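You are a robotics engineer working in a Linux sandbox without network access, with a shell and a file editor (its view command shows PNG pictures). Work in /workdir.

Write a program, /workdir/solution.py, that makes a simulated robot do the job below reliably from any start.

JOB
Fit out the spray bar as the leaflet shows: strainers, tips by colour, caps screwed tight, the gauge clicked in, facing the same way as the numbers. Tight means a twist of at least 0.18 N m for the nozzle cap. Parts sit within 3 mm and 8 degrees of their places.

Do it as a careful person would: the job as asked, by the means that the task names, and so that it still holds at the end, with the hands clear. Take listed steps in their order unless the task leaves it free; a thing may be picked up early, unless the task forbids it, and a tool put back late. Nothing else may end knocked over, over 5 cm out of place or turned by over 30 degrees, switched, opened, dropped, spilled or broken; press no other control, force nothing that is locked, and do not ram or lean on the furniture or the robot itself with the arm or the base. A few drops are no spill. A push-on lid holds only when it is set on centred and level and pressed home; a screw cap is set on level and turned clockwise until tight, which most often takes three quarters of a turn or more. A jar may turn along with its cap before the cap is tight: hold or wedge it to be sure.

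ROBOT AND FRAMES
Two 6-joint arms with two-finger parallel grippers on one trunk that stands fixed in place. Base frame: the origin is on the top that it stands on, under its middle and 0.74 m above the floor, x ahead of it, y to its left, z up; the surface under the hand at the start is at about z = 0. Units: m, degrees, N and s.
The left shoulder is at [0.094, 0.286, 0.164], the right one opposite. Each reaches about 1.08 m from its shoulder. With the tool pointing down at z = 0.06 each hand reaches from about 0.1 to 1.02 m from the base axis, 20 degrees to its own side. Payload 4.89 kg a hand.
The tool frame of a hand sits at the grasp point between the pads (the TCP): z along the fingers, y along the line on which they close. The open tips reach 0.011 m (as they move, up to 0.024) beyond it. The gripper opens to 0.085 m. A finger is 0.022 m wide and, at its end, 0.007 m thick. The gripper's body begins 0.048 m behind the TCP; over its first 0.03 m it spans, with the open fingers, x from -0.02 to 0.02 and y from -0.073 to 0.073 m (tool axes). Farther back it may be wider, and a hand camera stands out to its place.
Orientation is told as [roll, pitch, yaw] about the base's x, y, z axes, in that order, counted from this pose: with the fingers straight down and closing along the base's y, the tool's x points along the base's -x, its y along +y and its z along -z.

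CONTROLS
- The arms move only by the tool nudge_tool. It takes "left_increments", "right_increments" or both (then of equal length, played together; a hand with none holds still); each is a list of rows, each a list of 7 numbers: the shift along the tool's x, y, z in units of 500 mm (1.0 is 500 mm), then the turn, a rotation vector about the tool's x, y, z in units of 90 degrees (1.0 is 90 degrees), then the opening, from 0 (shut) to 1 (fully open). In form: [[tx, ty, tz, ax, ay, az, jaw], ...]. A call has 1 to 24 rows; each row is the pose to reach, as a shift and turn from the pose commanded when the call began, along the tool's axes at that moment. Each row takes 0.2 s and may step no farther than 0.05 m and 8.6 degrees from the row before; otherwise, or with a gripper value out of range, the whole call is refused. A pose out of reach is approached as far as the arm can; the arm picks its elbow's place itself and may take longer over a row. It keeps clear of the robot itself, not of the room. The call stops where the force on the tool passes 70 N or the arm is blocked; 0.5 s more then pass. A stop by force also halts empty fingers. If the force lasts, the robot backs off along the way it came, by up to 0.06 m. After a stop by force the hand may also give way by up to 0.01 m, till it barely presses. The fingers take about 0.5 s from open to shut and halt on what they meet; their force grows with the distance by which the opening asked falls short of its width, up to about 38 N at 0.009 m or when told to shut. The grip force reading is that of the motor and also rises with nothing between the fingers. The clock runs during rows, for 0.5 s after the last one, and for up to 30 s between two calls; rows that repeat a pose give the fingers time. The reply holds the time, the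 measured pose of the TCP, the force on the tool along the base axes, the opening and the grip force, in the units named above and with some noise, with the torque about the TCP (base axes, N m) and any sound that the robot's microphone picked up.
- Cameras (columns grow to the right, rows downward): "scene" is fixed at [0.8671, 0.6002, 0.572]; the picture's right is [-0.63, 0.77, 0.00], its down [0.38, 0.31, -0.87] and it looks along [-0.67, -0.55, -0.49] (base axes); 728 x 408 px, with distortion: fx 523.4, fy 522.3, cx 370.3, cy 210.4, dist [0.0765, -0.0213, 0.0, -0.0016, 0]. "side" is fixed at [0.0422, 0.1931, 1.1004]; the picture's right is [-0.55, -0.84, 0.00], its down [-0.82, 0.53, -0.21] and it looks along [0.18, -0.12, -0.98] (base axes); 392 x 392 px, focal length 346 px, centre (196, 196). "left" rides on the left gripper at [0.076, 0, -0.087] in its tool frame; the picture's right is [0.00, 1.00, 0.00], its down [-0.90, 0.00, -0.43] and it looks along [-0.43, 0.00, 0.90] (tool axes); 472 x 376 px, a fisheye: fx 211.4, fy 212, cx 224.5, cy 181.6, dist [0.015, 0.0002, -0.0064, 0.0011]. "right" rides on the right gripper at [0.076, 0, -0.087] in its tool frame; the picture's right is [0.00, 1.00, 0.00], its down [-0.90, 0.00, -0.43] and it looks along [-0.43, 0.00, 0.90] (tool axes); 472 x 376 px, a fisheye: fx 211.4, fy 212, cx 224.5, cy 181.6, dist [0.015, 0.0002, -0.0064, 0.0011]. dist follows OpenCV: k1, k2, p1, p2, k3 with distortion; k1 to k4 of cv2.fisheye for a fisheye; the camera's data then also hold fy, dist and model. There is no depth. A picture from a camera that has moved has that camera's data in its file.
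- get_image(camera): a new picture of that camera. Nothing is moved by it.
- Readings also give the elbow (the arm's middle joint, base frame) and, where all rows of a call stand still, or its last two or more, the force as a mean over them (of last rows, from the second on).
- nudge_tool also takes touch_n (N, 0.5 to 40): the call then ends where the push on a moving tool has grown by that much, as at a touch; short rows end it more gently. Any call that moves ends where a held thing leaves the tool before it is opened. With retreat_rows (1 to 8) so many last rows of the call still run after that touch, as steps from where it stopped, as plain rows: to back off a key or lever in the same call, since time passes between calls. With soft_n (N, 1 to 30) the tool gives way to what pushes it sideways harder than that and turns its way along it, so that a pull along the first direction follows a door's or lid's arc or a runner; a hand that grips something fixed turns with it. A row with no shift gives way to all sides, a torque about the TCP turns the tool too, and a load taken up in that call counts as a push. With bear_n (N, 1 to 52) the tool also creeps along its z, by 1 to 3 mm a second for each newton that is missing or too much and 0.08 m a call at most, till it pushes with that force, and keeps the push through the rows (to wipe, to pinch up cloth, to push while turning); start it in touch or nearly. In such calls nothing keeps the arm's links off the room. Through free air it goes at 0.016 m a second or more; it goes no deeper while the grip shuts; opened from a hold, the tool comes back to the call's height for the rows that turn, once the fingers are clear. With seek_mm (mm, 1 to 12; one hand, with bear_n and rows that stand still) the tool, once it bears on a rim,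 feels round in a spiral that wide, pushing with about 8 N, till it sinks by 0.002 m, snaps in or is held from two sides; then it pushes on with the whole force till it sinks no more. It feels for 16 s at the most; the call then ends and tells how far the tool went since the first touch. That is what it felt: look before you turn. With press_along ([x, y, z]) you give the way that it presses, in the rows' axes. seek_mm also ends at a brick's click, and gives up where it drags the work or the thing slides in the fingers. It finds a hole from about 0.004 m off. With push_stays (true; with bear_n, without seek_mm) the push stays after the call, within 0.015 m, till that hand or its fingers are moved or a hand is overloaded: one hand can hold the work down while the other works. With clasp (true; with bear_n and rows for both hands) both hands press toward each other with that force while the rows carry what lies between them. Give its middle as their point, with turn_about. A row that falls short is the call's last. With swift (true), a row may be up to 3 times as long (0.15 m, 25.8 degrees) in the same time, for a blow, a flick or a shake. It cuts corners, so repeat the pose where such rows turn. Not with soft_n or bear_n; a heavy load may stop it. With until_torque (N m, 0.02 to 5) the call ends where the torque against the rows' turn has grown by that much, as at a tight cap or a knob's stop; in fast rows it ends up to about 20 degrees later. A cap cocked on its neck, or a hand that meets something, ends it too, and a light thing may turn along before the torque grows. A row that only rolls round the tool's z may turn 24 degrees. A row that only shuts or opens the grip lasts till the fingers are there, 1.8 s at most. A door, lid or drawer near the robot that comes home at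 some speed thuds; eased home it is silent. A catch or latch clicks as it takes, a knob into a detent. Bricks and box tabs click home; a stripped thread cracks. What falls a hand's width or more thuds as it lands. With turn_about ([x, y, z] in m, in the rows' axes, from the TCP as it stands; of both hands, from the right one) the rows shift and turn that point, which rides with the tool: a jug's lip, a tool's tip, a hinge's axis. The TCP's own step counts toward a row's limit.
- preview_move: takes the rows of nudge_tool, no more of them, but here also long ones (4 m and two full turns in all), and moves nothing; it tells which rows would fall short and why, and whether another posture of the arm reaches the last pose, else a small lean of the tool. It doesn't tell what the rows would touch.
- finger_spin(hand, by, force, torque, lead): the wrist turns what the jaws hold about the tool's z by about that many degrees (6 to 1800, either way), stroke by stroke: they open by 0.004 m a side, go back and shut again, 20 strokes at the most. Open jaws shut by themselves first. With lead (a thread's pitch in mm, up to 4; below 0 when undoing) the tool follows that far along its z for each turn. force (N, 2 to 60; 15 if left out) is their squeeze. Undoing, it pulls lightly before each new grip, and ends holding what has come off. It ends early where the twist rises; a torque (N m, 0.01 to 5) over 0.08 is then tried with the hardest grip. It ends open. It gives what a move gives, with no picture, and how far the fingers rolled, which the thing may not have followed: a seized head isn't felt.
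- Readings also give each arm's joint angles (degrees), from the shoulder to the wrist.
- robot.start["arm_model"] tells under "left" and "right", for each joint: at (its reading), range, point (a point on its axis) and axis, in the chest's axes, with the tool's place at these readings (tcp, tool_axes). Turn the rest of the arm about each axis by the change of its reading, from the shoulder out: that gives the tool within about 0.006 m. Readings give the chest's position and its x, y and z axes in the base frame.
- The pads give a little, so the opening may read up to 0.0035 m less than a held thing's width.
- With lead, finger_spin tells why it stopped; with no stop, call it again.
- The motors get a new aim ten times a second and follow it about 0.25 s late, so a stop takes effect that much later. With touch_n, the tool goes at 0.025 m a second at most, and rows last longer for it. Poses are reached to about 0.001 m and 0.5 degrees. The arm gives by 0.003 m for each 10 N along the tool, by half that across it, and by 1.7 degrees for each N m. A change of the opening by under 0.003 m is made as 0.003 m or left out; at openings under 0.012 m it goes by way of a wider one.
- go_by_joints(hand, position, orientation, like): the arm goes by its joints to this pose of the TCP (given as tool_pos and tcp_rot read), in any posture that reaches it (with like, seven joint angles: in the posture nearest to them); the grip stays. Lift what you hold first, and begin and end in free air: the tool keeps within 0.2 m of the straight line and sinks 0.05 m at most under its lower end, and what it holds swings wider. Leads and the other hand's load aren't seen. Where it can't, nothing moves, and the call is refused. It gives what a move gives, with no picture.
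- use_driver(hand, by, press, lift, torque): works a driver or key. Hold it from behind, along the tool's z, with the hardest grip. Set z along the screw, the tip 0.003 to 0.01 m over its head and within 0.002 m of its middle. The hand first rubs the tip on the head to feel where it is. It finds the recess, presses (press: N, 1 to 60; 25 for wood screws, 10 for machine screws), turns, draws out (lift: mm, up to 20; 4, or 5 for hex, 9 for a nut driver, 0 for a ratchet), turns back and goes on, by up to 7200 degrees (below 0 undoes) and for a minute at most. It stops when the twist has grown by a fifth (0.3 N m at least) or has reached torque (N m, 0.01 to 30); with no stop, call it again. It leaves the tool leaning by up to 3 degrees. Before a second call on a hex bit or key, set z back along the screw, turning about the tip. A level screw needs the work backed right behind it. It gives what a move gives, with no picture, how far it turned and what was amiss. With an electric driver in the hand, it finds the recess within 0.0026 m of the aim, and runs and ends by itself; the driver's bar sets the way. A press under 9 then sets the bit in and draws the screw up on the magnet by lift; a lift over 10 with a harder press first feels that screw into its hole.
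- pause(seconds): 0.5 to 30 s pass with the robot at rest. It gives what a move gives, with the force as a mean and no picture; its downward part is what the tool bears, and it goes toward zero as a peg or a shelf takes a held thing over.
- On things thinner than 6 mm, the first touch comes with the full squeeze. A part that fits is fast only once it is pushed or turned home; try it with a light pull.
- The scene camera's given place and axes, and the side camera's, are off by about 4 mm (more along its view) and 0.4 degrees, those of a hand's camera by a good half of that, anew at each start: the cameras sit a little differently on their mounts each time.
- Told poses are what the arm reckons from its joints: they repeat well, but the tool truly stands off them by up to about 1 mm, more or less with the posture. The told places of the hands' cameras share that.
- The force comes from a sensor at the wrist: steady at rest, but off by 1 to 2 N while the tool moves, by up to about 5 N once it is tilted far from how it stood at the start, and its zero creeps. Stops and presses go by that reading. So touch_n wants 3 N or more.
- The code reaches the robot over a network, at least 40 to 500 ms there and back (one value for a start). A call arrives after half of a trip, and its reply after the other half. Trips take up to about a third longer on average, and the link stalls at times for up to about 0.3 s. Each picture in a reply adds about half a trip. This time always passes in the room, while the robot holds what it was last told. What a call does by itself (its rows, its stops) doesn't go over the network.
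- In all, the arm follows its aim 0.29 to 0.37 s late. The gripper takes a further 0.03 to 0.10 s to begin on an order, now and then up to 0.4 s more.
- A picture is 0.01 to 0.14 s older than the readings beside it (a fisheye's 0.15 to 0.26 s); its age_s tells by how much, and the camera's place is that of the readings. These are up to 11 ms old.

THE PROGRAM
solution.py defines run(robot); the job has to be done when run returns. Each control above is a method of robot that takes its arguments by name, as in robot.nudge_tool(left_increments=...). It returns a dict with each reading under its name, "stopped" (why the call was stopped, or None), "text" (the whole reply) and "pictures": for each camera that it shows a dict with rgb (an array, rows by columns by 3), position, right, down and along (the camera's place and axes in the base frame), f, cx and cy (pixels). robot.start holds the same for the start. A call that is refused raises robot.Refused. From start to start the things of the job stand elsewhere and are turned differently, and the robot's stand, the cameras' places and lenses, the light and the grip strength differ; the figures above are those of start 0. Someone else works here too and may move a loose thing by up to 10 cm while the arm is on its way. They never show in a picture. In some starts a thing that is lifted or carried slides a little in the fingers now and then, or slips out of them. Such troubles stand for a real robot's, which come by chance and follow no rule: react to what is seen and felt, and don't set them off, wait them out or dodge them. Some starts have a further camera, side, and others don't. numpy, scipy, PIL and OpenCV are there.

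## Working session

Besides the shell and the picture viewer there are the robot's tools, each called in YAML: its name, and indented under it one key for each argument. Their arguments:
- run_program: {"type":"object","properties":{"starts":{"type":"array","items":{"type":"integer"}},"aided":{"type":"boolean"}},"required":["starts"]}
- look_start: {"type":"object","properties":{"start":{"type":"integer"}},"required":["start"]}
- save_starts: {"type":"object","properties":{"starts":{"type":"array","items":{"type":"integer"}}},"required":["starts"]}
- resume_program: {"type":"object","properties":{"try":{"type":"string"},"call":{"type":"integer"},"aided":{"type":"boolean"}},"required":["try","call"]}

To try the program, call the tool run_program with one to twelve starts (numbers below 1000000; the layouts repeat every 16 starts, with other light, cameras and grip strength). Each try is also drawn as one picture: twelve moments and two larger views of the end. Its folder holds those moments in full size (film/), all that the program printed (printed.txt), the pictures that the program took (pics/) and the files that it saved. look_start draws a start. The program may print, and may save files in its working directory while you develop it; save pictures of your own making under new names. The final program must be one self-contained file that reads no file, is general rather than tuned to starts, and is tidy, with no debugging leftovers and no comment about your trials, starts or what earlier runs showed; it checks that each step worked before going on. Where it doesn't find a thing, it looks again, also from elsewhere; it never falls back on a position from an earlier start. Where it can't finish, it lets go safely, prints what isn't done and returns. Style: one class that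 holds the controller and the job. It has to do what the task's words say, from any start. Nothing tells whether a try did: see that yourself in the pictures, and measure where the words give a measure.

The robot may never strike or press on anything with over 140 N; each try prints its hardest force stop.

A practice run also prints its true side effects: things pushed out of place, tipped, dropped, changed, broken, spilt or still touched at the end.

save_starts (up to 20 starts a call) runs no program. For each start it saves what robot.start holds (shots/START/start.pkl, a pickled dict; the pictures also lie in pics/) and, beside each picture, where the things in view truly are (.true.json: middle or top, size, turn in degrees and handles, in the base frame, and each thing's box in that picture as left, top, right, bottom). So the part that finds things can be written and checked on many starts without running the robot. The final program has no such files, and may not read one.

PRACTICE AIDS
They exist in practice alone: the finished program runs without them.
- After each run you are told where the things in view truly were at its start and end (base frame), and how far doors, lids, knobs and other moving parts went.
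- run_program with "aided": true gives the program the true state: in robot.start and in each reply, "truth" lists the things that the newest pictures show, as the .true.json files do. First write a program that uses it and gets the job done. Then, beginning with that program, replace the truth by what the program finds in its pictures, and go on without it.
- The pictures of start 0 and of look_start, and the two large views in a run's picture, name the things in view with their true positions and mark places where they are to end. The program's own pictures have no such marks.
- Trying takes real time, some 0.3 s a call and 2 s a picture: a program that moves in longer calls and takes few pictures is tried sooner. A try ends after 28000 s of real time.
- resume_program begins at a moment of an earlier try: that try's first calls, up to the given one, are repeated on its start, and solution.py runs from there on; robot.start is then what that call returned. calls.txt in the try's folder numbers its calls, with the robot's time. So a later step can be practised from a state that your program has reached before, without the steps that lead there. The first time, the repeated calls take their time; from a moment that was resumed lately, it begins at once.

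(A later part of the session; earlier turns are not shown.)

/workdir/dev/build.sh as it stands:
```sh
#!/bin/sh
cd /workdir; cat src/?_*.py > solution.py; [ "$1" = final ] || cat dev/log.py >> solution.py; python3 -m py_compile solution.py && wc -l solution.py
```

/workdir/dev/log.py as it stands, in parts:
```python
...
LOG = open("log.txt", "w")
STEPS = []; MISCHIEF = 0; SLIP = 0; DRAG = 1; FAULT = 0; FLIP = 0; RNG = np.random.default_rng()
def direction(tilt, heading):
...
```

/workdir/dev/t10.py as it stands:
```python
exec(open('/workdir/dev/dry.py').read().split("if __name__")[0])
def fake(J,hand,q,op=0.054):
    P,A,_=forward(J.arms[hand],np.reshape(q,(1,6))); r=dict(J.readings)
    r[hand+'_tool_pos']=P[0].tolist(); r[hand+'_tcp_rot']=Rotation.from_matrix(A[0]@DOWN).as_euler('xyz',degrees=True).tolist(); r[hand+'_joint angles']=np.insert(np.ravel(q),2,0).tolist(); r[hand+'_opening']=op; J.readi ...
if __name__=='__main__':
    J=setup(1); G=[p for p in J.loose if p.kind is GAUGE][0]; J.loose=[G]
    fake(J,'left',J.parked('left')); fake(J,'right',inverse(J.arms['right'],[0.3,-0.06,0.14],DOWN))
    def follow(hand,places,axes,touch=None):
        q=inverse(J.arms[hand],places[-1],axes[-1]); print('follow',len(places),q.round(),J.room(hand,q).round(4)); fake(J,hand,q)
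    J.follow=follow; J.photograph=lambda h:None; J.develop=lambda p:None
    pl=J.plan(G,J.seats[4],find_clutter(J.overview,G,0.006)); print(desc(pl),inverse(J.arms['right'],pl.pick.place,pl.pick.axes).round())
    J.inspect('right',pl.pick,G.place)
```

```bash
cd /workdir; cat src/a_head.py src/c_things.py; sed -n 30,200p dev/log.py; cat dev/sim.py
```

```text
"""Fit out the spray bar: strainers, tips by colour, caps screwed tight, then the gauge.

Everything is found with the two hand cameras. Lengths are in metres unless they are scaled by MM,
and angles are in degrees. A pose is a place and a matrix whose columns are the axes.
"""
from contextlib import suppress
from functools import cache, partial
from itertools import product
from types import SimpleNamespace as Record

import cv2
import numpy as np
from scipy.ndimage import binary_opening, distance_transform_edt, map_coordinates, maximum_filter
from scipy.optimize import least_squares, minimize
from scipy.sparse.csgraph import dijkstra
from scipy.spatial import ConvexHull
from scipy.spatial.transform import Rotation

MM = 0.001
X, Y, UP = np.eye(3)
DOWN = np.diag([-1.0, 1.0, -1.0])
CIRCLE = np.array([[np.cos(a), np.sin(a), 0.0] for a in np.radians(np.arange(0, 360, 15))])

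HANDS = ("left", "right")
OTHER = {"left": "right", "right": "left"}
FULL_OPENING = 0.085
STILL = np.zeros((2, 3))  # shifts or turns of rows that don't move
CAMERA_EYE = np.array([0.076, 0.0, -0.088])  # in the tool frame, before calibration
CAMERA_AXES = np.array([[0, 1, 0], [-0.9022, 0, -0.4313], [-0.4313, 0, 0.9022]]).T

TABLE_LOW, TABLE_HIGH = np.array([-0.07, -0.62]), np.array([0.74, 0.59])
TIP_COLOURS = ("red", "yellow", "green", "red")  # as the leaflet gives them for necks 1 to 4
NECK_PLACES = (0.257, 0.192, 0.127, 0.062)       # along the bar, from the gauge's socket
NECK_TOP = 0.0745
CAP_TORQUE = 0.3                                 # N m
THREAD_PITCH = 1.5                               # mm
SURE = 0.7                                       # the match from which a part counts as seen

PLAY = 0.005        # between each pad and a part, as the fingers come and go
APPROACH = 0.045    # length of the straight way to and from a part
# From where the table is surveyed: x, y on the hand's own side, and the tool's pitch.
VIEWPOINTS = ((0.46, 0.38, 20), (0.42, 0.13, 20)), ((0.55, 0.42, 0), (0.52, 0.06, 0), (0.36, 0.2, 25))
JOINT_WEIGHTS = (1, 1, 1, 0.5, 0.5, 0.2)  # of each joint's turn in the length of a way
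STEEPEST = 62       # the most that the tool leans from the vertical


# ---------------------------------------------------------------- the things of the job

def lathe(*rings):
    """Corners of a convex turned shape, from its (radius, height) pairs in millimetres."""
    return np.vstack([CIRCLE * radius + UP * height for radius, height in rings]) * MM


def drum(radius, low, high):
    return lathe((radius, low), (radius, high))


def make_kind(name, paints, plain=(), rests=(0,), tray=0, round_part=True, **more):
    """A kind of part, about its middle, with z pointing up as it sits on the bar.

    paints: the convex pieces that show in each colour layer; plain: its other pieces;
    rests: the tilts at which it stays put; tray: height (mm) of what it may stand on in place of the table.
    """
    pieces = [(paint, piece) for paint, group in [*paints.items(), (None, plain)] for piece in group]
    shapes = [piece for _, piece in pieces]
    points, painted = np.vstack(shapes), np.vstack(next(iter(paints.values()))[:2])
    spheres = np.array([(*piece.mean(0), norm(piece - piece.mean(0)).max()) for piece in shapes])
    return Record(name=name, paints=list(paints), pieces=pieces, points=points, spheres=spheres,
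                  middle=painted.mean(0), radius=norm(painted[:, :2]).max(), reach=norm(points).max(),
                  solids=[solid(piece) for piece in shapes], rests=rests, tray=tray * MM, round=round_part, **more)


def make_tip(colour):
    nose, flange = lathe((6.5, -3), (6.1, 8), (4.2, 12)), drum(10.5, -6, -3)
    return make_kind(
        colour + " tip", {colour: [flange, nose, lathe((3.6, -12), (4.2, -11), (4.2, -6))]},
        rests=(0, 41, 108), stages={(41, 0): 0, (0, 0): 0, (108, 0): 5}, tray=6,
        grips=[(4, 13, (4, 2), 40), (-4.5, 21, (3,), -1)], seat=0.0093, entry=0.0153, home=0.0125,
        mounted=make_kind("mounted tip", {colour: [flange, nose]}))


# stages: how it may be set down for a new grip (tilt, and roll about its z), with the costs.
#     A gauge that is set down on its edge falls flat.
# grips: height and width (mm) of a place to hold it, depths (mm) of that place behind the fingertips,
#     the most that the tool may lean to the part as it is mounted and, unless the part is round,
#     the turns of the pads (about the part's x, then about its z).
# seat: height of its middle over the neck when mounted; entry: the same where it first can touch;
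#     home: the height from which it finds its way alone. mounted: what then shows of it.
STRAINER = make_kind(
    "strainer", {"blue": [drum(10.3, 8.8, 12), drum(6.7, 0.4, 9), drum(6.2, -12, -9.5)]}, [drum(6.7, -10.5, 0.4)],
    rests=(0, 80, 180), stages={(0, 0): 0, (80, 0): 1.5, (180, 0): 12}, tray=5,
    grips=[(10.4, 21, (5, 3.5), 50), (-5, 13.4, (4,), -1)], seat=-0.0087, entry=0.012, home=0.002,
    mounted=make_kind("mounted strainer", {"blue": [drum(10.5, 8.8, 12)]}))
TIPS = {colour: make_tip(colour) for colour in TIP_COLOURS}
NUT = lathe((16.4, -9.5), (16.4, 6), (15, 9.5))
CAP = make_kind(
    "cap", {"dark": [NUT]}, rests=(0, 90), stages={(0, 0): 0, (90, 0): 12}, tray=8,
    grips=[(0, 33, (4, 1.5), 50)], seat=0.0045, entry=0.031, home=0.0085,
    mounted=make_kind("mounted cap", {"dark": [NUT]}, [drum(7, 9.5, 16)]))
CASE = drum(20, -11, 11)[:, [2, 0, 1]] + UP * 0.015
GAUGE = make_kind(
    "gauge", {"brass": [lathe((3, -35), (4, -33.5), (4, -21)), drum(7.3, -21, -3)], "steel": [CASE]},
    rests=(0, 90, 78), stages={(90, 0): 0, (90, 180): 0, (90, 50): 8, (90, -50): 8}, round_part=False,
    grips=[(15, 40, (7, 4), 70, *product(range(-45, 46, 15), (0, 180))), (15, 22, (12, 7), 70, (0, 90), (0, 270))],
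    seat=0.0205, entry=0.035, home=0.0205)
KINDS = STRAINER, *TIPS.values(), CAP, GAUGE
SOCKET = make_kind("socket", {"brass": [drum(9.7, -13, -1)]}, [drum(9.7, -34, -13)])  # and its mirror image in the bar

# In the bar's frame, whose y runs from the socket to the inlet and whose x points away from the numbers.
BAR_BODY = box((-17.5, -21, 0), (17.5, 302, 55)) * MM
BAR_FEET = [box((-wide, middle - 12, 0), (wide, middle + 12, high)) * MM
            for middle in (32, 224) for wide, high in ((43, 13), (25, 35))]
BAR_INLET = [piece[::2, [0, 2, 1]] + UP * 0.0345 for piece in (drum(13, 302, 331), drum(21.5, 331, 337))]
# In the leaflet's frame, whose x points from its lower edge to its back.
LEAFLET = np.array([(x, y, z) for y in (-214, 214) for x, z in ((-4, 0), (141, 265), (155, 265), (190, 0))]) * MM
# The robot's own camera post.
POST = np.vstack([[(-0.06, 0, 0.03, 0.05)], beads((-0.04, 0, 0.11), (-0.15, 0, 0.11), 4, 0.04),
                  beads((-0.045, 0, 0.15), (-0.19, 0, 0.8), 24, 0.022)])


def placed(points, thing):
    return thing.place + points @ thing.axes.T


def stand_height(kind, axes):
    """Height of a part's middle over the surface that it rests on."""
    return -(kind.points @ axes[2]).min()


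def rest_axes(tilt, heading):
    """Axes of a part at rest. A lying gauge has its dial, which is its x, down; a leaning one is on its rim."""
    return turn(UP, heading) @ turn(Y, tilt) @ turn(UP, 90 * (tilt % 90 > 0))


def list_holds(kind):
    """The ways to hold a part: its poses in the tool frame, each with a cost."""
    holds = []
    for height, width, depths, steepest, *turns in kind.grips:
        tip = fingertip(width * MM)
        pad = np.array(list(product(range(-12, 13, 2), [width / 2 + 0.5], tip / MM + np.arange(1, -30, -2)))) * MM
        pads = np.vstack([pad, pad * [1, -1, 1]])
        for (twist, flip), lean, depth, aside in product(
                turns or [(0, 0)], range(-170, 181, 10), depths, (0, -4, 4, -7, 7)):
            axes = (turn(UP, flip) @ turn(X, twist) @ turn(Y, lean) @ DOWN).T
            place = np.array([aside * MM, 0, tip - depth * MM]) - axes[:, 2] * height * MM
            if min(depth_outside(piece, (pads - place) @ axes).min() for piece in kind.solids) > 0.0003:
                cost = (aside / 7) ** 2 + 0.8 * depths.index(depth) + 0.5 * (twist / 45) ** 2 + 4 * (flip % 180 > 0)
                cost += 2.5 * (kind is GAUGE and axes[0, 2] > 0.1)  # the case would hide the stem from the camera
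                holds.append(Record(kind=kind, place=place, axes=axes, width=width * MM, height=height * MM, cost=cost,
                                    mounts=abs(lean) <= steepest, lean=lean))
    return holds + (list_pinches(kind) if kind.round else [])


def list_pinches(kind):
    """Holds aslant or by the ends, which only serve to get a part away from a wall."""
    holds = []
    for twist, lean in product((-90, -75, -60, -45, -30, 30, 45, 60, 75, 90), range(0, 360, 20)):
        axes = (turn(X, twist) @ turn(Y, lean) @ DOWN).T
        points = kind.points @ axes.T
        ends = np.array([points[reach > reach.max() - 0.0002].mean(0) for reach in (-points[:, 1], points[:, 1])])
        span = ends[1] - ends[0]
        if angle(span, Y) < 27 and (abs(twist) < 90 or lean == 0):
            for aside in (0, -0.005, 0.005):
                place = np.array([aside, 0, fingertip(span[1]) - 0.003]) - ends.mean(0) - UP * abs(span[2]) / 2
                holds.append(Record(kind=kind, place=place, axes=axes, width=span[1], mounts=False, lean=lean,
                                    cost=5 + (angle(span, Y) / 15) ** 2 + abs(aside) / 0.005))
    return holds


# The ways to press on a point with the shut fingertips, as holds that leave no play.
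PRESSES = [Record(place=np.array([0, 0, fingertip(0)]), axes=(turn(X, lean) @ DOWN).T, width=-2 * PLAY)
           for lean in range(-40, 41, 10)]
                        t = r.get("truth"); outer.truth = (t if isinstance(t, list) else t["things"]) if t else []
                    else:
                        if name == "finger_spin" and not getattr(outer, "told", 0): outer.told = 1; outer.log([k for k in r if not k.startswith(("left", "right"))])
                        extra = [l for l in r["text"].split("\n") if not l.startswith(("left_", "right_", "chest", "clock", "stopped", "head pan", "stops so far", "left joints", "right joints")) and l.strip()]
                        h = k.get("hand") or ("left" if "left_increments" in k else "right")
                        if extra or r["stopped"]: outer.log("    >", (r["stopped"] or "").replace("the force on the tool changed by as much as was asked; the commanded pose now lies", "TOUCH").replace("the commanded pose is now the measured one", "")[:(40 if "changed by as" in (r["stopped"] or "") else 300)], "|".join(extra)[:200], "F", r[h + "_wrist_force"], "op", r[h + "_opening"])
                    return r
                return f
        super().__init__(Spy())
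        g = globals()
        if STEPS: self.steps = [self.steps[k] for k in STEPS]
        def wrap(name, after):
            f = ORIG[name]
            def w(*a, **k):
                r = f(*a, **k); after(r, *a, **k); return r
            g[name] = w
        wrap("locate", lambda p, shots, kind, spot, tilts: len(shots) == 2 and self.log("  locate", kind.name, mm(p.place), "t%.0f h%.0f m%.2f" % (angle(p.axes[:, 2], UP), np.degrees(np.arctan2(p.axes[1, 2], p.axes[0, 2])), p.match), self.true(kind, p.place)))
        wrap("find_held", self.after_held)
        wrap("find_rim", lambda r, shots, guess: self.log("  rim", mm(r[0]), "m%.2f" % r[1], "d", mm(r[0] - guess)))
        wrap("find_upright", lambda p, shots, kind, place, rise: self.log("  upright", kind.name, mm(p.place), "m%.2f" % p.match, "d", mm(p.place - place), self.true(kind, p.place) if kind is not SOCKET else ""))
        wrap("face_dial", lambda r, shots, g: self.log("  dial", g.axes[:, 0].round(2)))
    def log(self, *a):
        print("%5.0f c%d" % (self.readings["clock"], self.calls), *a, file=LOG, flush=True)
    def nearest(self, kind, place):
        T = [t for t in self.truth if t["name"] in ("nozzle strainer", "spray tip", "nozzle cap", "pressure gauge") and t["name"][-3:] == kind.name[-3:]]
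        return min(T, key=lambda t: norm(np.array(t["centre"]) - place), default=None)
    def true(self, kind, place):
        t = self.nearest(kind, place)
        return "" if not t else "TRUE-est %s t%d y%d" % (mm(np.array(t["centre"]) - place), t["tilt"], t["yaw"])
    def after_held(self, new, shots, old):
        tool = shots[-1].tool; p = placed(new.place, tool); t = self.nearest(new.kind, p)
        self.log("  held d", mm(new.place - old.place), "turn", rotation_vector(new.axes @ old.axes.T).round(1), "m%.2f" % new.match, "tilt %.1f" % angle(tool.axes @ new.axes[:, 2], UP),
                 "" if not t else "TRUE-old(tool) %s t%d y%d" % (mm((np.array(t["centre"]) - tool.place) @ tool.axes - old.place), t["tilt"], t["yaw"]))
    def photograph(self, hand):
        p = super().photograph(hand); self.n += 1; p.number = self.n
        hold = p.hold and {**vars(p.hold), "kind": p.hold.kind.name}
        pickle.dump(dict(vars(p), hold=hold, rgb=cv2.imencode(".png", p.rgb)[1], truth=self.truth, eye=self.eyes[hand], lens=(self.lenses[hand].focal, self.lenses[hand].centre, self.lenses[hand].bend),
                         fixtures=self.fixtures, seats=[(s.place, s.spheres) for s in self.seats]), open("p%03d.pk" % self.n, "wb"))
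        return p
    def inspect(self, hand, pose, target, *a):
        r = super().inspect(hand, pose, target, *a)
        self.log("  inspect p%d-%d" % (self.n - 1, self.n), [((s.tool.place - pose.place) @ pose.axes * 1e3).round().astype(int).tolist() for s in r], "base %.0f" % angle(r[0].eye - target, r[1].eye - target)); return r
    def take_stock(self, photos):
        super().take_stock(photos)
        if FLIP and self.n < 6:
            p = [p for p in self.loose if p.kind is CAP][0]; p.axes = p.axes @ turn(X, 180)
        self.log("stock p%d" % self.n, "eyes", [mm(self.eyes[h] - CAMERA_EYE) for h in HANDS], "socket", mm(self.seats[4].place), " ".join("%s%s%.2f" % (p.kind.name[:3], (p.place[:2] * 1e3).astype(int).tolist(), p.match) for p in self.loose))
    def plan(self, part, seat, clutter, last=None):
        pl = super().plan(part, seat, clutter, last); h = pl.pick.hold
        self.log("  plan", pl.hand, "c%.1f(%.1f %.1f %.1f) lean%d w%.0f" % (pl.cost, pl.pick.cost, pl.put.cost, h.cost, h.lean, h.width * 1e3), "tilt %.0f>%.0f" % (angle(pl.pick.axes[:, 2], -UP), angle(pl.put.axes[:, 2], -UP)),
                 "" if pl.goal.seat else "STAGE %s t%.0f" % (mm(pl.goal.place), angle(pl.goal.axes[:, 2], UP))); return pl
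    def close_on(self, hand, pick):
        try: super().close_on(hand, pick)
        finally: self.log("  closed op %.1f" % (self.opening(hand) * 1e3), "off", mm(self.tool(hand).place - pick.place))
    def lower(self, hand, put, rise):
        if rise and MISCHIEF and not self.shunned: put.place = put.place + direction(90, np.random.uniform(0, 360)) * MISCHIEF
        r = super().lower(hand, put, rise); self.log("  lowered short %.1f" % (r * 1e3), "F", self.readings[hand + "_wrist_force"]); return r
    def spin(self, hand, by, torque):
        r = super().spin(hand, by, torque); self.log("  spun", by, r, mm(self.tool(hand).place))
        if FAULT and by > 0 and len(self.steps) == 5 and not self.shunned and not r[1] and RNG.random() < 0.4: self.log("  COCK"); return 100, True
        return r
    def insert(self, hand, goal, like):
        if FAULT and len(self.shunned) < 1 and RNG.random() < FAULT:
            follow = self.follow; left = [RNG.integers(1, 12)]
            def broken(hand, places, axes, touch=None):
                n = min(left[0], max(len(places) - 4, 1)); follow(hand, places[:n], axes[:n]); self.held[hand] = None
                self.log("  DROP at", mm(self.tool(hand).place)); self.grip(hand, self.opening(hand) + 0.008); self.robot.pause(seconds=1.0); raise RuntimeError("dropped for a test")
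            self.follow = broken
            try: super().insert(hand, goal, like)
            finally: del self.follow
        super().insert(hand, goal, like)
    def bear_down(self, hand, *a, **k):
        p = self.tool(hand).place; super().bear_down(hand, *a, **k); self.log("  felt went", mm(self.tool(hand).place - p), "z %.1f" % (self.tool(hand).place[2] * 1e3))
    def work(self):
        if not DRAG: return super().work()
        P0 = PRESSES
        for part in [p for p in self.loose if p.place[2] < 0.0145]:
            try:
                plan = self.plan(part, self.seats[4 if part.kind is GAUGE else 1], ()); self.park(OTHER[plan.hand]); self.jaws[plan.hand] = 0.04
                self.find_again(self.inspect(plan.hand, plan.pick, part.place), part)
                t0, p0, tilt = self.nearest(part.kind, part.place), part.place, angle(part.axes[:, 2], UP); lower = self.lower; used = []
                self.lower = lambda h, p, r: (used.append((h, p)), lower(h, p, r))[1]
                k = RNG.choice([1, 2, 3]); globals()["PRESSES"] = [P0[4 - k], P0[4 + k]]; gaps0 = self.thing_gaps
                def fake(sp, but=None):
                    if sp.ndim == 4 and sp.shape[:2] == (22, 24):
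                        z = sys._getframe(2).f_locals.get("pose") or sys._getframe(1).f_locals["pose"]; return -(sp[..., :2] - sp[:1, ..., :2]) @ z.axes[:2, 2]
                    return gaps0(sp, but)
                self.thing_gaps = fake
                try: self.drag_out(part)
                finally: del self.thing_gaps
                del self.lower; h, p = used[0]; F = self.readings[h + "_wrist_force"]; dz = self.tool(h).place - p.place; self.back_off()
                self.slide(h, self.tool(h).place + UP * 0.05); self.robot.pause(seconds=2.0); self.photograph(h); t1 = self.nearest(part.kind, part.place)
                self.log("DRAG", part.kind.name, "t%.0f" % tilt, "lean %.0f" % angle(p.axes[:, 2], -UP), "way", mm(part.place - p0), "tool", mm(dz), "true", mm(np.array(t1["centre"]) - t0["centre"]), "t", t1["tilt"], F)
            except Exception as e: self.log("DRAG failed", part.kind.name, traceback.format_exc()[-200:]); self.back_off()
    def state(self):
        t = self.robot.get_image(camera="scene").get("truth"); t = (t if isinstance(t, list) else t["things"]) if t else []
        self.log("  GAUGE", [(x["centre"], x["yaw"], x["tilt"]) for x in t if x["name"] == "pressure gauge"])
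    def press_home(self, goal):
        self.state(); grip = self.grip
        def g(hand, op): grip(hand, op); self.log("  grip", op, "->", self.opening(hand), mm(self.tool(hand).place - goal.place), self.readings[hand + "_wrist_force"])
        self.grip = g
        try: r = super().press_home(goal); self.log("  pressed", r); return r
        finally: del self.grip; self.state()
    def find_mouth(self, hand, put):
        a, c = put.place, self.calls; r = super().find_mouth(hand, put); self.log("  mouth", r, "touches", (self.calls - c) // 2, mm(self.tool(hand).place - a)); return r
    def click_in(self, hand, put):
        if SLIP and len(self.shunned) < 2:
            mode = RNG.integers(0, 5); deep = RNG.uniform(0.002, 0.009)
            if mode: self.slide(hand, np.append(self.tool(hand).place[:2], put.place[2] + deep - 0.004), step=0.0006, touch=RNG.uniform(14, 24))
            self.log("  SLIP mode", mode, mm(self.tool(hand).place - put.place), self.readings[hand + "_wrist_force"], "snap" in self.readings["text"])
            if mode == 4:
                t = self.tool(hand); R = turn(UP, RNG.choice([-25, 25])); c = placed(self.held[hand].place, t)
                self.slide(hand, c + R @ (t.place - c), R @ t.axes)
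            if mode == 1: return False
            self.held[hand] = None; self.grip(hand, self.opening(hand) + 0.008); self.robot.pause(seconds=1.0); self.state(); raise RuntimeError("slip for a test")
        r = super().click_in(hand, put); self.log("  fast", r, mm(self.tool(hand).place - put.place)); return r
    def route(self, hand, ends):
        t = time.process_time()
        try: r = super().route(hand, ends); return r
        finally:
            if time.process_time() - t > 1.5: self.log("  slow route %.1f" % (time.process_time() - t), ends.round())
    def attempt(self, step):
        self.log("==", step.kind.name, step.neck + 1, "try", step.attempts - 1, "real %.0f" % (time.time() - self.t0))
        return super().attempt(step)
    def report(self, why):
        if why.startswith("Stopped"): print(why)
        why = why.replace("Trying again: ", "")
        self.log("!! SETBACK", str(why)[:200]); self.brief.append(str(why)[:60])
ORIG = {n: globals()[n] for n in ("locate", "find_held", "find_rim", "find_upright", "face_dial")}
def run(robot):
    job = Dev(robot)
    try: job.run()
    except Exception: job.log(traceback.format_exc()); print(traceback.format_exc()[-600:])
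    try:
        for cam in ("scene",):
            t = robot.get_image(camera=cam).get("truth"); t = (t if isinstance(t, list) else t["things"]) if t else []
            t0 = robot.start.get("truth"); t0 = (t0 if isinstance(t0, list) else t0["things"]) if t0 else []
            job.log("LEAFLET", [(x["centre"], x["yaw"]) for x in t0 + t if x["name"] == "leaflet"], "GAUGE", [(x["centre"], x["yaw"], x["tilt"]) for x in t if x["name"] == "pressure gauge"])
    except Exception: job.log(traceback.format_exc())
    job.log("END real %.0f" % (time.time() - job.t0), "left", len(job.steps)); print("left", len(job.steps), "setbacks", len(job.brief))
# kinematic dry run of the whole job; usage: sim.py [-move] layouts...
exec(open('/workdir/dev/t10.py').read().split("if __name__ ")[0].rsplit("if __name__",1)[0])
_clutter=find_clutter
class Sim(SprayBarFitter):
    def set(self,hand,**k):
        self.readings={**self.readings,**{hand+'_'+a:b for a,b in k.items()}}
    def follow(self,hand,places,axes,touch=None):
        q=inverse(self.arms[hand],places,axes); assert np.isfinite(q).all()
        op=self.jaws[hand] or self.opening(hand); fake(self,hand,q[-1],op); self.rows+=len(places); return False
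    def grip(self,hand,op):
        self.jaws[hand]=min(op,FULL_OPENING); self.set(hand,opening=self.jaws[hand] or self.width)
    def close_on(self,hand,pick): self.width=pick.hold.width; super().close_on(hand,pick)
    def photograph(self,hand): return Record(eye=placed(CAMERA_EYE,self.tool(hand)))
    def develop(self,p): return p
    def inspect(self,hand,pose,target,spread=52):
        r=super().inspect(hand,pose,target,spread); b=angle(r[0].eye-target,r[1].eye-target)
        if b<spread-12: self.notes.append('base %.0f at %s'%(b,(target*1e3).round()))
        return r
    def take_stock(self,photos): pass
    def find_again(self,shots,part): return 0
    def find_seat(self,shots,seat): return seat.place
    def feel_in(self,*a): return True
    def find_mouth(self,*a): return True
    def click_in(self,hand,put):
        self.held[hand]=None; raise RuntimeError("test slip")
    def bear_down(self,*a,**k): self.readings={**self.readings,'text':'snap'}
    def press_home(self,goal): self.width=0.022; return super().press_home(goal)
    def spin(self,*a): return 600,True
    def report(self,n): self.notes.append(self.steps[0].name+': '+n)
    def insert(self,hand,goal,like): super().insert(hand,goal,like); goal.seat.has=goal.kind
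    def is_seated(self,goal):
        super().is_seated(goal); return getattr(goal.seat,'has',None) is goal.kind
    def fetch(self,part,seat):
        pl=super().fetch(part,seat)
        if pl.cost>6.5: self.notes.append(f'{self.steps[0].name} {(part.place*1e3).round().astype(int)} '+desc(pl))
        return pl
find_held=lambda shots,h:Record(**{**vars(h),"match":1})
find_upright=lambda shots,kind,place,rise:Record(match=1,place=place)
def build(s,rng=None):
    global find_clutter
    J=setup(s); J.__class__=Sim; J.rows=0; J.notes=[]; J.robot.Refused=KeyError
    for x in J.seats: x.done=[]; x.doubtful=False
    tips=[p for p in J.loose if 'tip' in p.kind.name]
    for p in tips:
        k=max(TIPS.values(),key=lambda k:agreement(gather(J.overview,k,p.place,True),Record(kind=k,place=p.place,axes=p.axes))); p.kind=k
    for p in J.loose: p.tries=0; p.home=Record(**vars(p))
    def fc(shots,part,margin):
        # parts already taken away still show in the overview: blank them
        S=J.overview
        gone=[p.home for p in J.all if not any(p is q for q in J.loose) or p.home.place is not p.place]
        S=[Record(**{**vars(x),'hand':np.any([x.hand]+[J.sil(i,x,g) for g in gone],0)}) for i,x in enumerate(S)]
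        return _clutter(S,part,0.005)
    memo={}
    J.sil=lambda i,x,g: memo[i,id(g)] if (i,id(g)) in memo else memo.setdefault((i,id(g)),silhouette(x,g,0.005))
    J.all=list(J.loose); find_clutter=fc
    for h in HANDS: fake(J,h,J.parked(h),0.085)
    return J
if __name__=='__main__':
  for s in map(int,sys.argv[1:]):
    t0=time.time(); J=build(s)
    try: J.work()
    except RuntimeError as e: J.notes.append('STOP '+str(e))
    try: [J.park(h) for h in HANDS]
    except RuntimeError as e: J.notes.append('PARK '+str(e))
    print('==',s,'rows',J.rows,'t %.0f'%(time.time()-t0)); [print('    ',n) for n in J.notes]; sys.stdout.flush()
```

```bash
cd /workdir; sed -i 's/DRAG = 1;/DRAG = 0;/' dev/log.py; dev/build.sh final; awk 'length>120{print FILENAME": "FNR}' solution.py; python3 -m pyflakes solution.py 2>&1 | head; export OMP_NUM_THREADS=1; (python3 dev/sim.py 0 1 2 3 4 5 6 7 > /tmp/s1.txt 2>&1 &  python3 dev/sim.py 8 9 10 11 12 13 14 15 > /tmp/s2.txt 2>&1; wait); cut -c1-150 /tmp/s1.txt /tmp/s2.txt
```

```text
1521 solution.py
python3.13: No module named pyflakes
== 0 rows 1971 t 24
     yellow tip 2 [321 422   9] l c9.8(3.9,0.6,0.3) lean-50 w21 tilt58>9 STAGE [0.41 0.12 0.01] t41
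     base 31 at [ 259. -403.   17.]
     gauge: Trying again: test slip.
== 1 rows 1842 t 23
     base 39 at [ 488. -341.   11.]
     gauge [ 488 -341   11] r c6.9(2.0,3.2,1.6) lean-40 w40 tilt50>57
     gauge: Trying again: test slip.
== 2 rows 1950 t 22
     strainer 4 [200  66   9] l c8.5(3.9,2.8,1.8) lean-50 w21 tilt30>50
     green tip 3 [275  95  12] r c21.5(19.5,0.3,1.8) lean-20 w13 tilt20>20
     gauge: Trying again: test slip.
== 3 rows 2007 t 22
     gauge: Trying again: test slip.
== 4 rows 1930 t 24
     strainer 1 [175 293   9] l c13.0(3.8,0.6,1.8) lean-110 w21 tilt33>30 STAGE [ 0.41 -0.07  0.01] t80
     base 39 at [ 474. -406.   11.]
     gauge [ 474 -406   11] r c6.9(1.8,3.5,1.6) lean-40 w40 tilt50>57
     gauge: Trying again: test slip.
== 5 rows 1905 t 23
     base 39 at [ 557. -336.   11.]
     gauge: Trying again: test slip.
== 6 rows 1822 t 23
     base 35 at [211. 419.  12.]
     gauge [ 335 -318   11] r c6.9(2.3,3.5,1.1) lean-40 w40 tilt50>42
     gauge: Trying again: test slip.
== 7 rows 2246 t 30
     base 39 at [320. 106.   9.]
     green tip 3 [320 106   9] r c12.6(1.7,0.5,0.3) lean90 w21 tilt23>18 STAGE [ 0.19 -0.13  0.01] t108
     green tip 3 [ 185 -135    9] r c12.7(0.9,2.5,0.3) lean-90 w21 tilt18>49 STAGE [ 0.41 -0.16  0.01] t41
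     red tip 4 [417 207   9] r c8.8(0.0,2.4,1.0) lean100 w21 tilt8>59 STAGE [ 0.41 -0.16  0.01] t41
     gauge [ 539 -324   11] r c9.5(1.6,0.9,1.6) lean-70 w40 tilt20>20 STAGE [ 0.41 -0.16  0.01] t90
     base 25 at [ 405. -165.   11.]
     gauge: Trying again: test slip.
== 8 rows 1920 t 21
     base 30 at [185. -30.  11.]
     gauge: Trying again: test slip.
== 9 rows 1993 t 19
     gauge: Trying again: test slip.
== 10 rows 1915 t 18
     gauge: Trying again: test slip.
== 11 rows 2130 t 28
     red tip 1 [410 232   9] l c11.8(0.9,0.6,0.3) lean-100 w21 tilt8>8 STAGE [ 0.19 -0.09  0.01] t108
     red tip 1 [185 -95   9] r c12.4(0.6,2.5,0.3) lean90 w21 tilt18>49 STAGE [ 0.18 -0.18  0.01] t41
     base 37 at [ 269. -384.   17.]
     gauge: Trying again: test slip.
== 12 rows 1758 t 20
     gauge: Trying again: test slip.
== 13 rows 1915 t 21
     gauge: Trying again: test slip.
== 14 rows 1863 t 24
     base 29 at [ 526. -264.   11.]
     gauge: Trying again: test slip.
== 15 rows 1804 t 21
     base 39 at [  49. -189.   10.]
     gauge: Trying again: test slip.
```

```bash
cd /workdir; grep -h DRAG runs/028_*/log.txt | cut -c1-170 | head -70
```

```text
   74 c28 DRAG gauge t90 lean 10 way (-21.6 21.6 0.0) tool (-21.2 21.2 0.8) true (-25.0 25.0 0.0) t 90 [1.7, -0.3, 2.4]
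  103 c41 DRAG cap t0 lean 10 way (26.5 -15.3 0.0) tool (27.0 -15.8 1.4) true (7.0 2.0 0.0) t 0 [0.4, 0.5, 3.8]
  132 c54 DRAG cap t0 lean 20 way (7.9 29.6 0.0) tool (8.1 29.2 -2.6) true (2.0 7.0 0.0) t 0 [0.2, 0.4, 0.1]
  165 c68 DRAG green tip t108 lean 30 way (30.6 0.0 0.0) tool (30.5 -0.3 -6.6) true (-1.0 0.0 0.0) t 108 [0.7, -0.7, 2.6]
  195 c81 DRAG yellow tip t0 lean 30 way (29.6 -7.9 0.0) tool (29.0 -8.3 -3.6) true (7.0 -4.0 -1.0) t 41 [0.9, -0.5, 1.1]
  233 c97 DRAG red tip t0 lean 20 way (7.9 -29.6 0.0) tool (7.5 -29.6 -11.4) true (1.0 -9.0 -1.0) t 41 [0.8, 0.2, 0.2]
  267 c112 DRAG red tip t108 lean 20 way (7.9 -29.6 0.0) tool (8.1 -29.7 -9.4) true (29.0 33.0 0.0) t 109 [0.1, -1.1, 0.0]
  305 c127 DRAG strainer t0 lean 20 way (7.9 -29.6 0.0) tool (8.1 -30.0 -8.7) true (1.0 0.0 -3.0) t 79 [0.1, 0.7, -0.2]
  350 c143 DRAG strainer t0 lean 10 way (15.3 26.5 0.0) tool (15.0 27.3 -6.1) true (2.0 9.0 -3.0) t 79 [0.3, 0.3, -0.1]
  385 c157 DRAG strainer t0 lean 10 way (15.3 -26.5 0.0) tool (15.3 -26.6 -7.4) true (1.0 -1.0 -3.0) t 79 [0.5, -0.2, 0.6]
  394 c161 DRAG failed strainer rk
   82 c28 DRAG gauge t90 lean 20 way (7.9 -29.6 0.0) tool (8.4 -29.0 1.3) true (11.0 -37.0 0.0) t 90 [0.7, 2.2, 3.7]
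  103 c35 DRAG failed cap rk
  139 c51 DRAG cap t0 lean 20 way (15.3 26.5 0.0) tool (14.9 26.2 1.5) true (8.0 12.0 0.0) t 0 [0.1, 0.6, 0.0]
  170 c64 DRAG green tip t0 lean 30 way (26.5 -15.3 0.0) tool (26.2 -14.9 -13.4) true (6.0 -5.0 -1.0) t 41 [1.1, 0.9, -0.4]
  211 c79 DRAG yellow tip t0 lean 10 way (15.3 -26.5 0.0) tool (15.7 -26.4 -11.4) true (4.0 -8.0 -1.0) t 41 [0.1, 0.8, 0.7]
  252 c94 DRAG red tip t0 lean 30 way (26.5 -15.3 0.0) tool (26.5 -14.7 -8.5) true (11.0 -6.0 -3.0) t 109 [1.3, 1.0, -1.0]
  288 c109 DRAG red tip t0 lean 30 way (26.5 -15.3 0.0) tool (26.5 -15.4 -12.3) true (7.0 -5.0 -1.0) t 41 [0.6, 1.3, -0.1]
  324 c123 DRAG strainer t0 lean 30 way (0.0 -30.6 0.0) tool (-0.0 -31.4 -11.0) true (-3.0 1.0 -3.0) t 79 [1.1, 0.3, -0.9]
  358 c137 DRAG strainer t0 lean 30 way (26.5 -15.3 0.0) tool (26.4 -16.0 -8.9) true (5.0 -2.0 -3.0) t 79 [1.6, 0.9, -1.1]
  397 c152 DRAG strainer t0 lean 30 way (29.6 -7.9 0.0) tool (29.6 -7.9 -6.0) true (9.0 -3.0 -3.0) t 79 [0.8, 1.3, 1.1]
   85 c27 DRAG gauge t90 lean 30 way (21.6 -21.6 0.0) tool (21.4 -21.0 2.6) true (22.0 -23.0 0.0) t 90 [0.0, 0.8, 3.0]
  122 c41 DRAG cap t0 lean 10 way (15.3 26.5 0.0) tool (15.6 26.9 -0.1) true (3.0 5.0 0.0) t 0 [-0.5, 0.0, 2.5]
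  163 c57 DRAG cap t0 lean 10 way (-7.9 29.6 0.0) tool (-7.4 29.1 0.4) true (-5.0 24.0 0.0) t 0 [-0.6, -1.1, 3.7]
  196 c71 DRAG green tip t0 lean 30 way (0.0 -30.6 0.0) tool (0.2 -30.7 -8.9) true (1.0 -23.0 -3.0) t 108 [1.0, 0.4, -0.8]
  231 c85 DRAG yellow tip t0 lean 30 way (21.6 21.6 0.0) tool (21.4 21.3 -6.2) true (0.0 0.0 0.0) t 0 [-2.0, -0.2, 1.0]
  276 c102 DRAG red tip t0 lean 10 way (21.6 -21.6 0.0) tool (21.7 -21.9 -8.3) true (-5.0 5.0 -1.0) t 40 [0.1, 0.0, -0.1]
  329 c121 DRAG red tip t0 lean 10 way (0.0 30.6 0.0) tool (-0.6 30.1 -11.5) true (0.0 8.0 -1.0) t 41 [-0.1, 0.1, -0.3]
  374 c138 DRAG strainer t0 lean 20 way (29.6 -7.9 0.0) tool (29.2 -8.4 -9.4) true (6.0 0.0 -3.0) t 79 [0.1, 0.4, 0.6]
  412 c153 DRAG strainer t0 lean 10 way (15.3 26.5 0.0) tool (15.6 26.1 -5.7) true (0.0 0.0 -3.0) t 79 [-0.9, 0.0, 0.3]
  442 c166 DRAG strainer t0 lean 20 way (26.5 -15.3 0.0) tool (27.1 -15.0 -9.4) true (0.0 0.0 0.0) t 0 [-0.4, 0.5, 0.2]
  484 c181 DRAG strainer t0 lean 20 way (7.9 -29.6 0.0) tool (7.5 -29.7 -10.2) true (4.0 -3.0 -3.0) t 79 [0.4, -0.6, 0.2]
```

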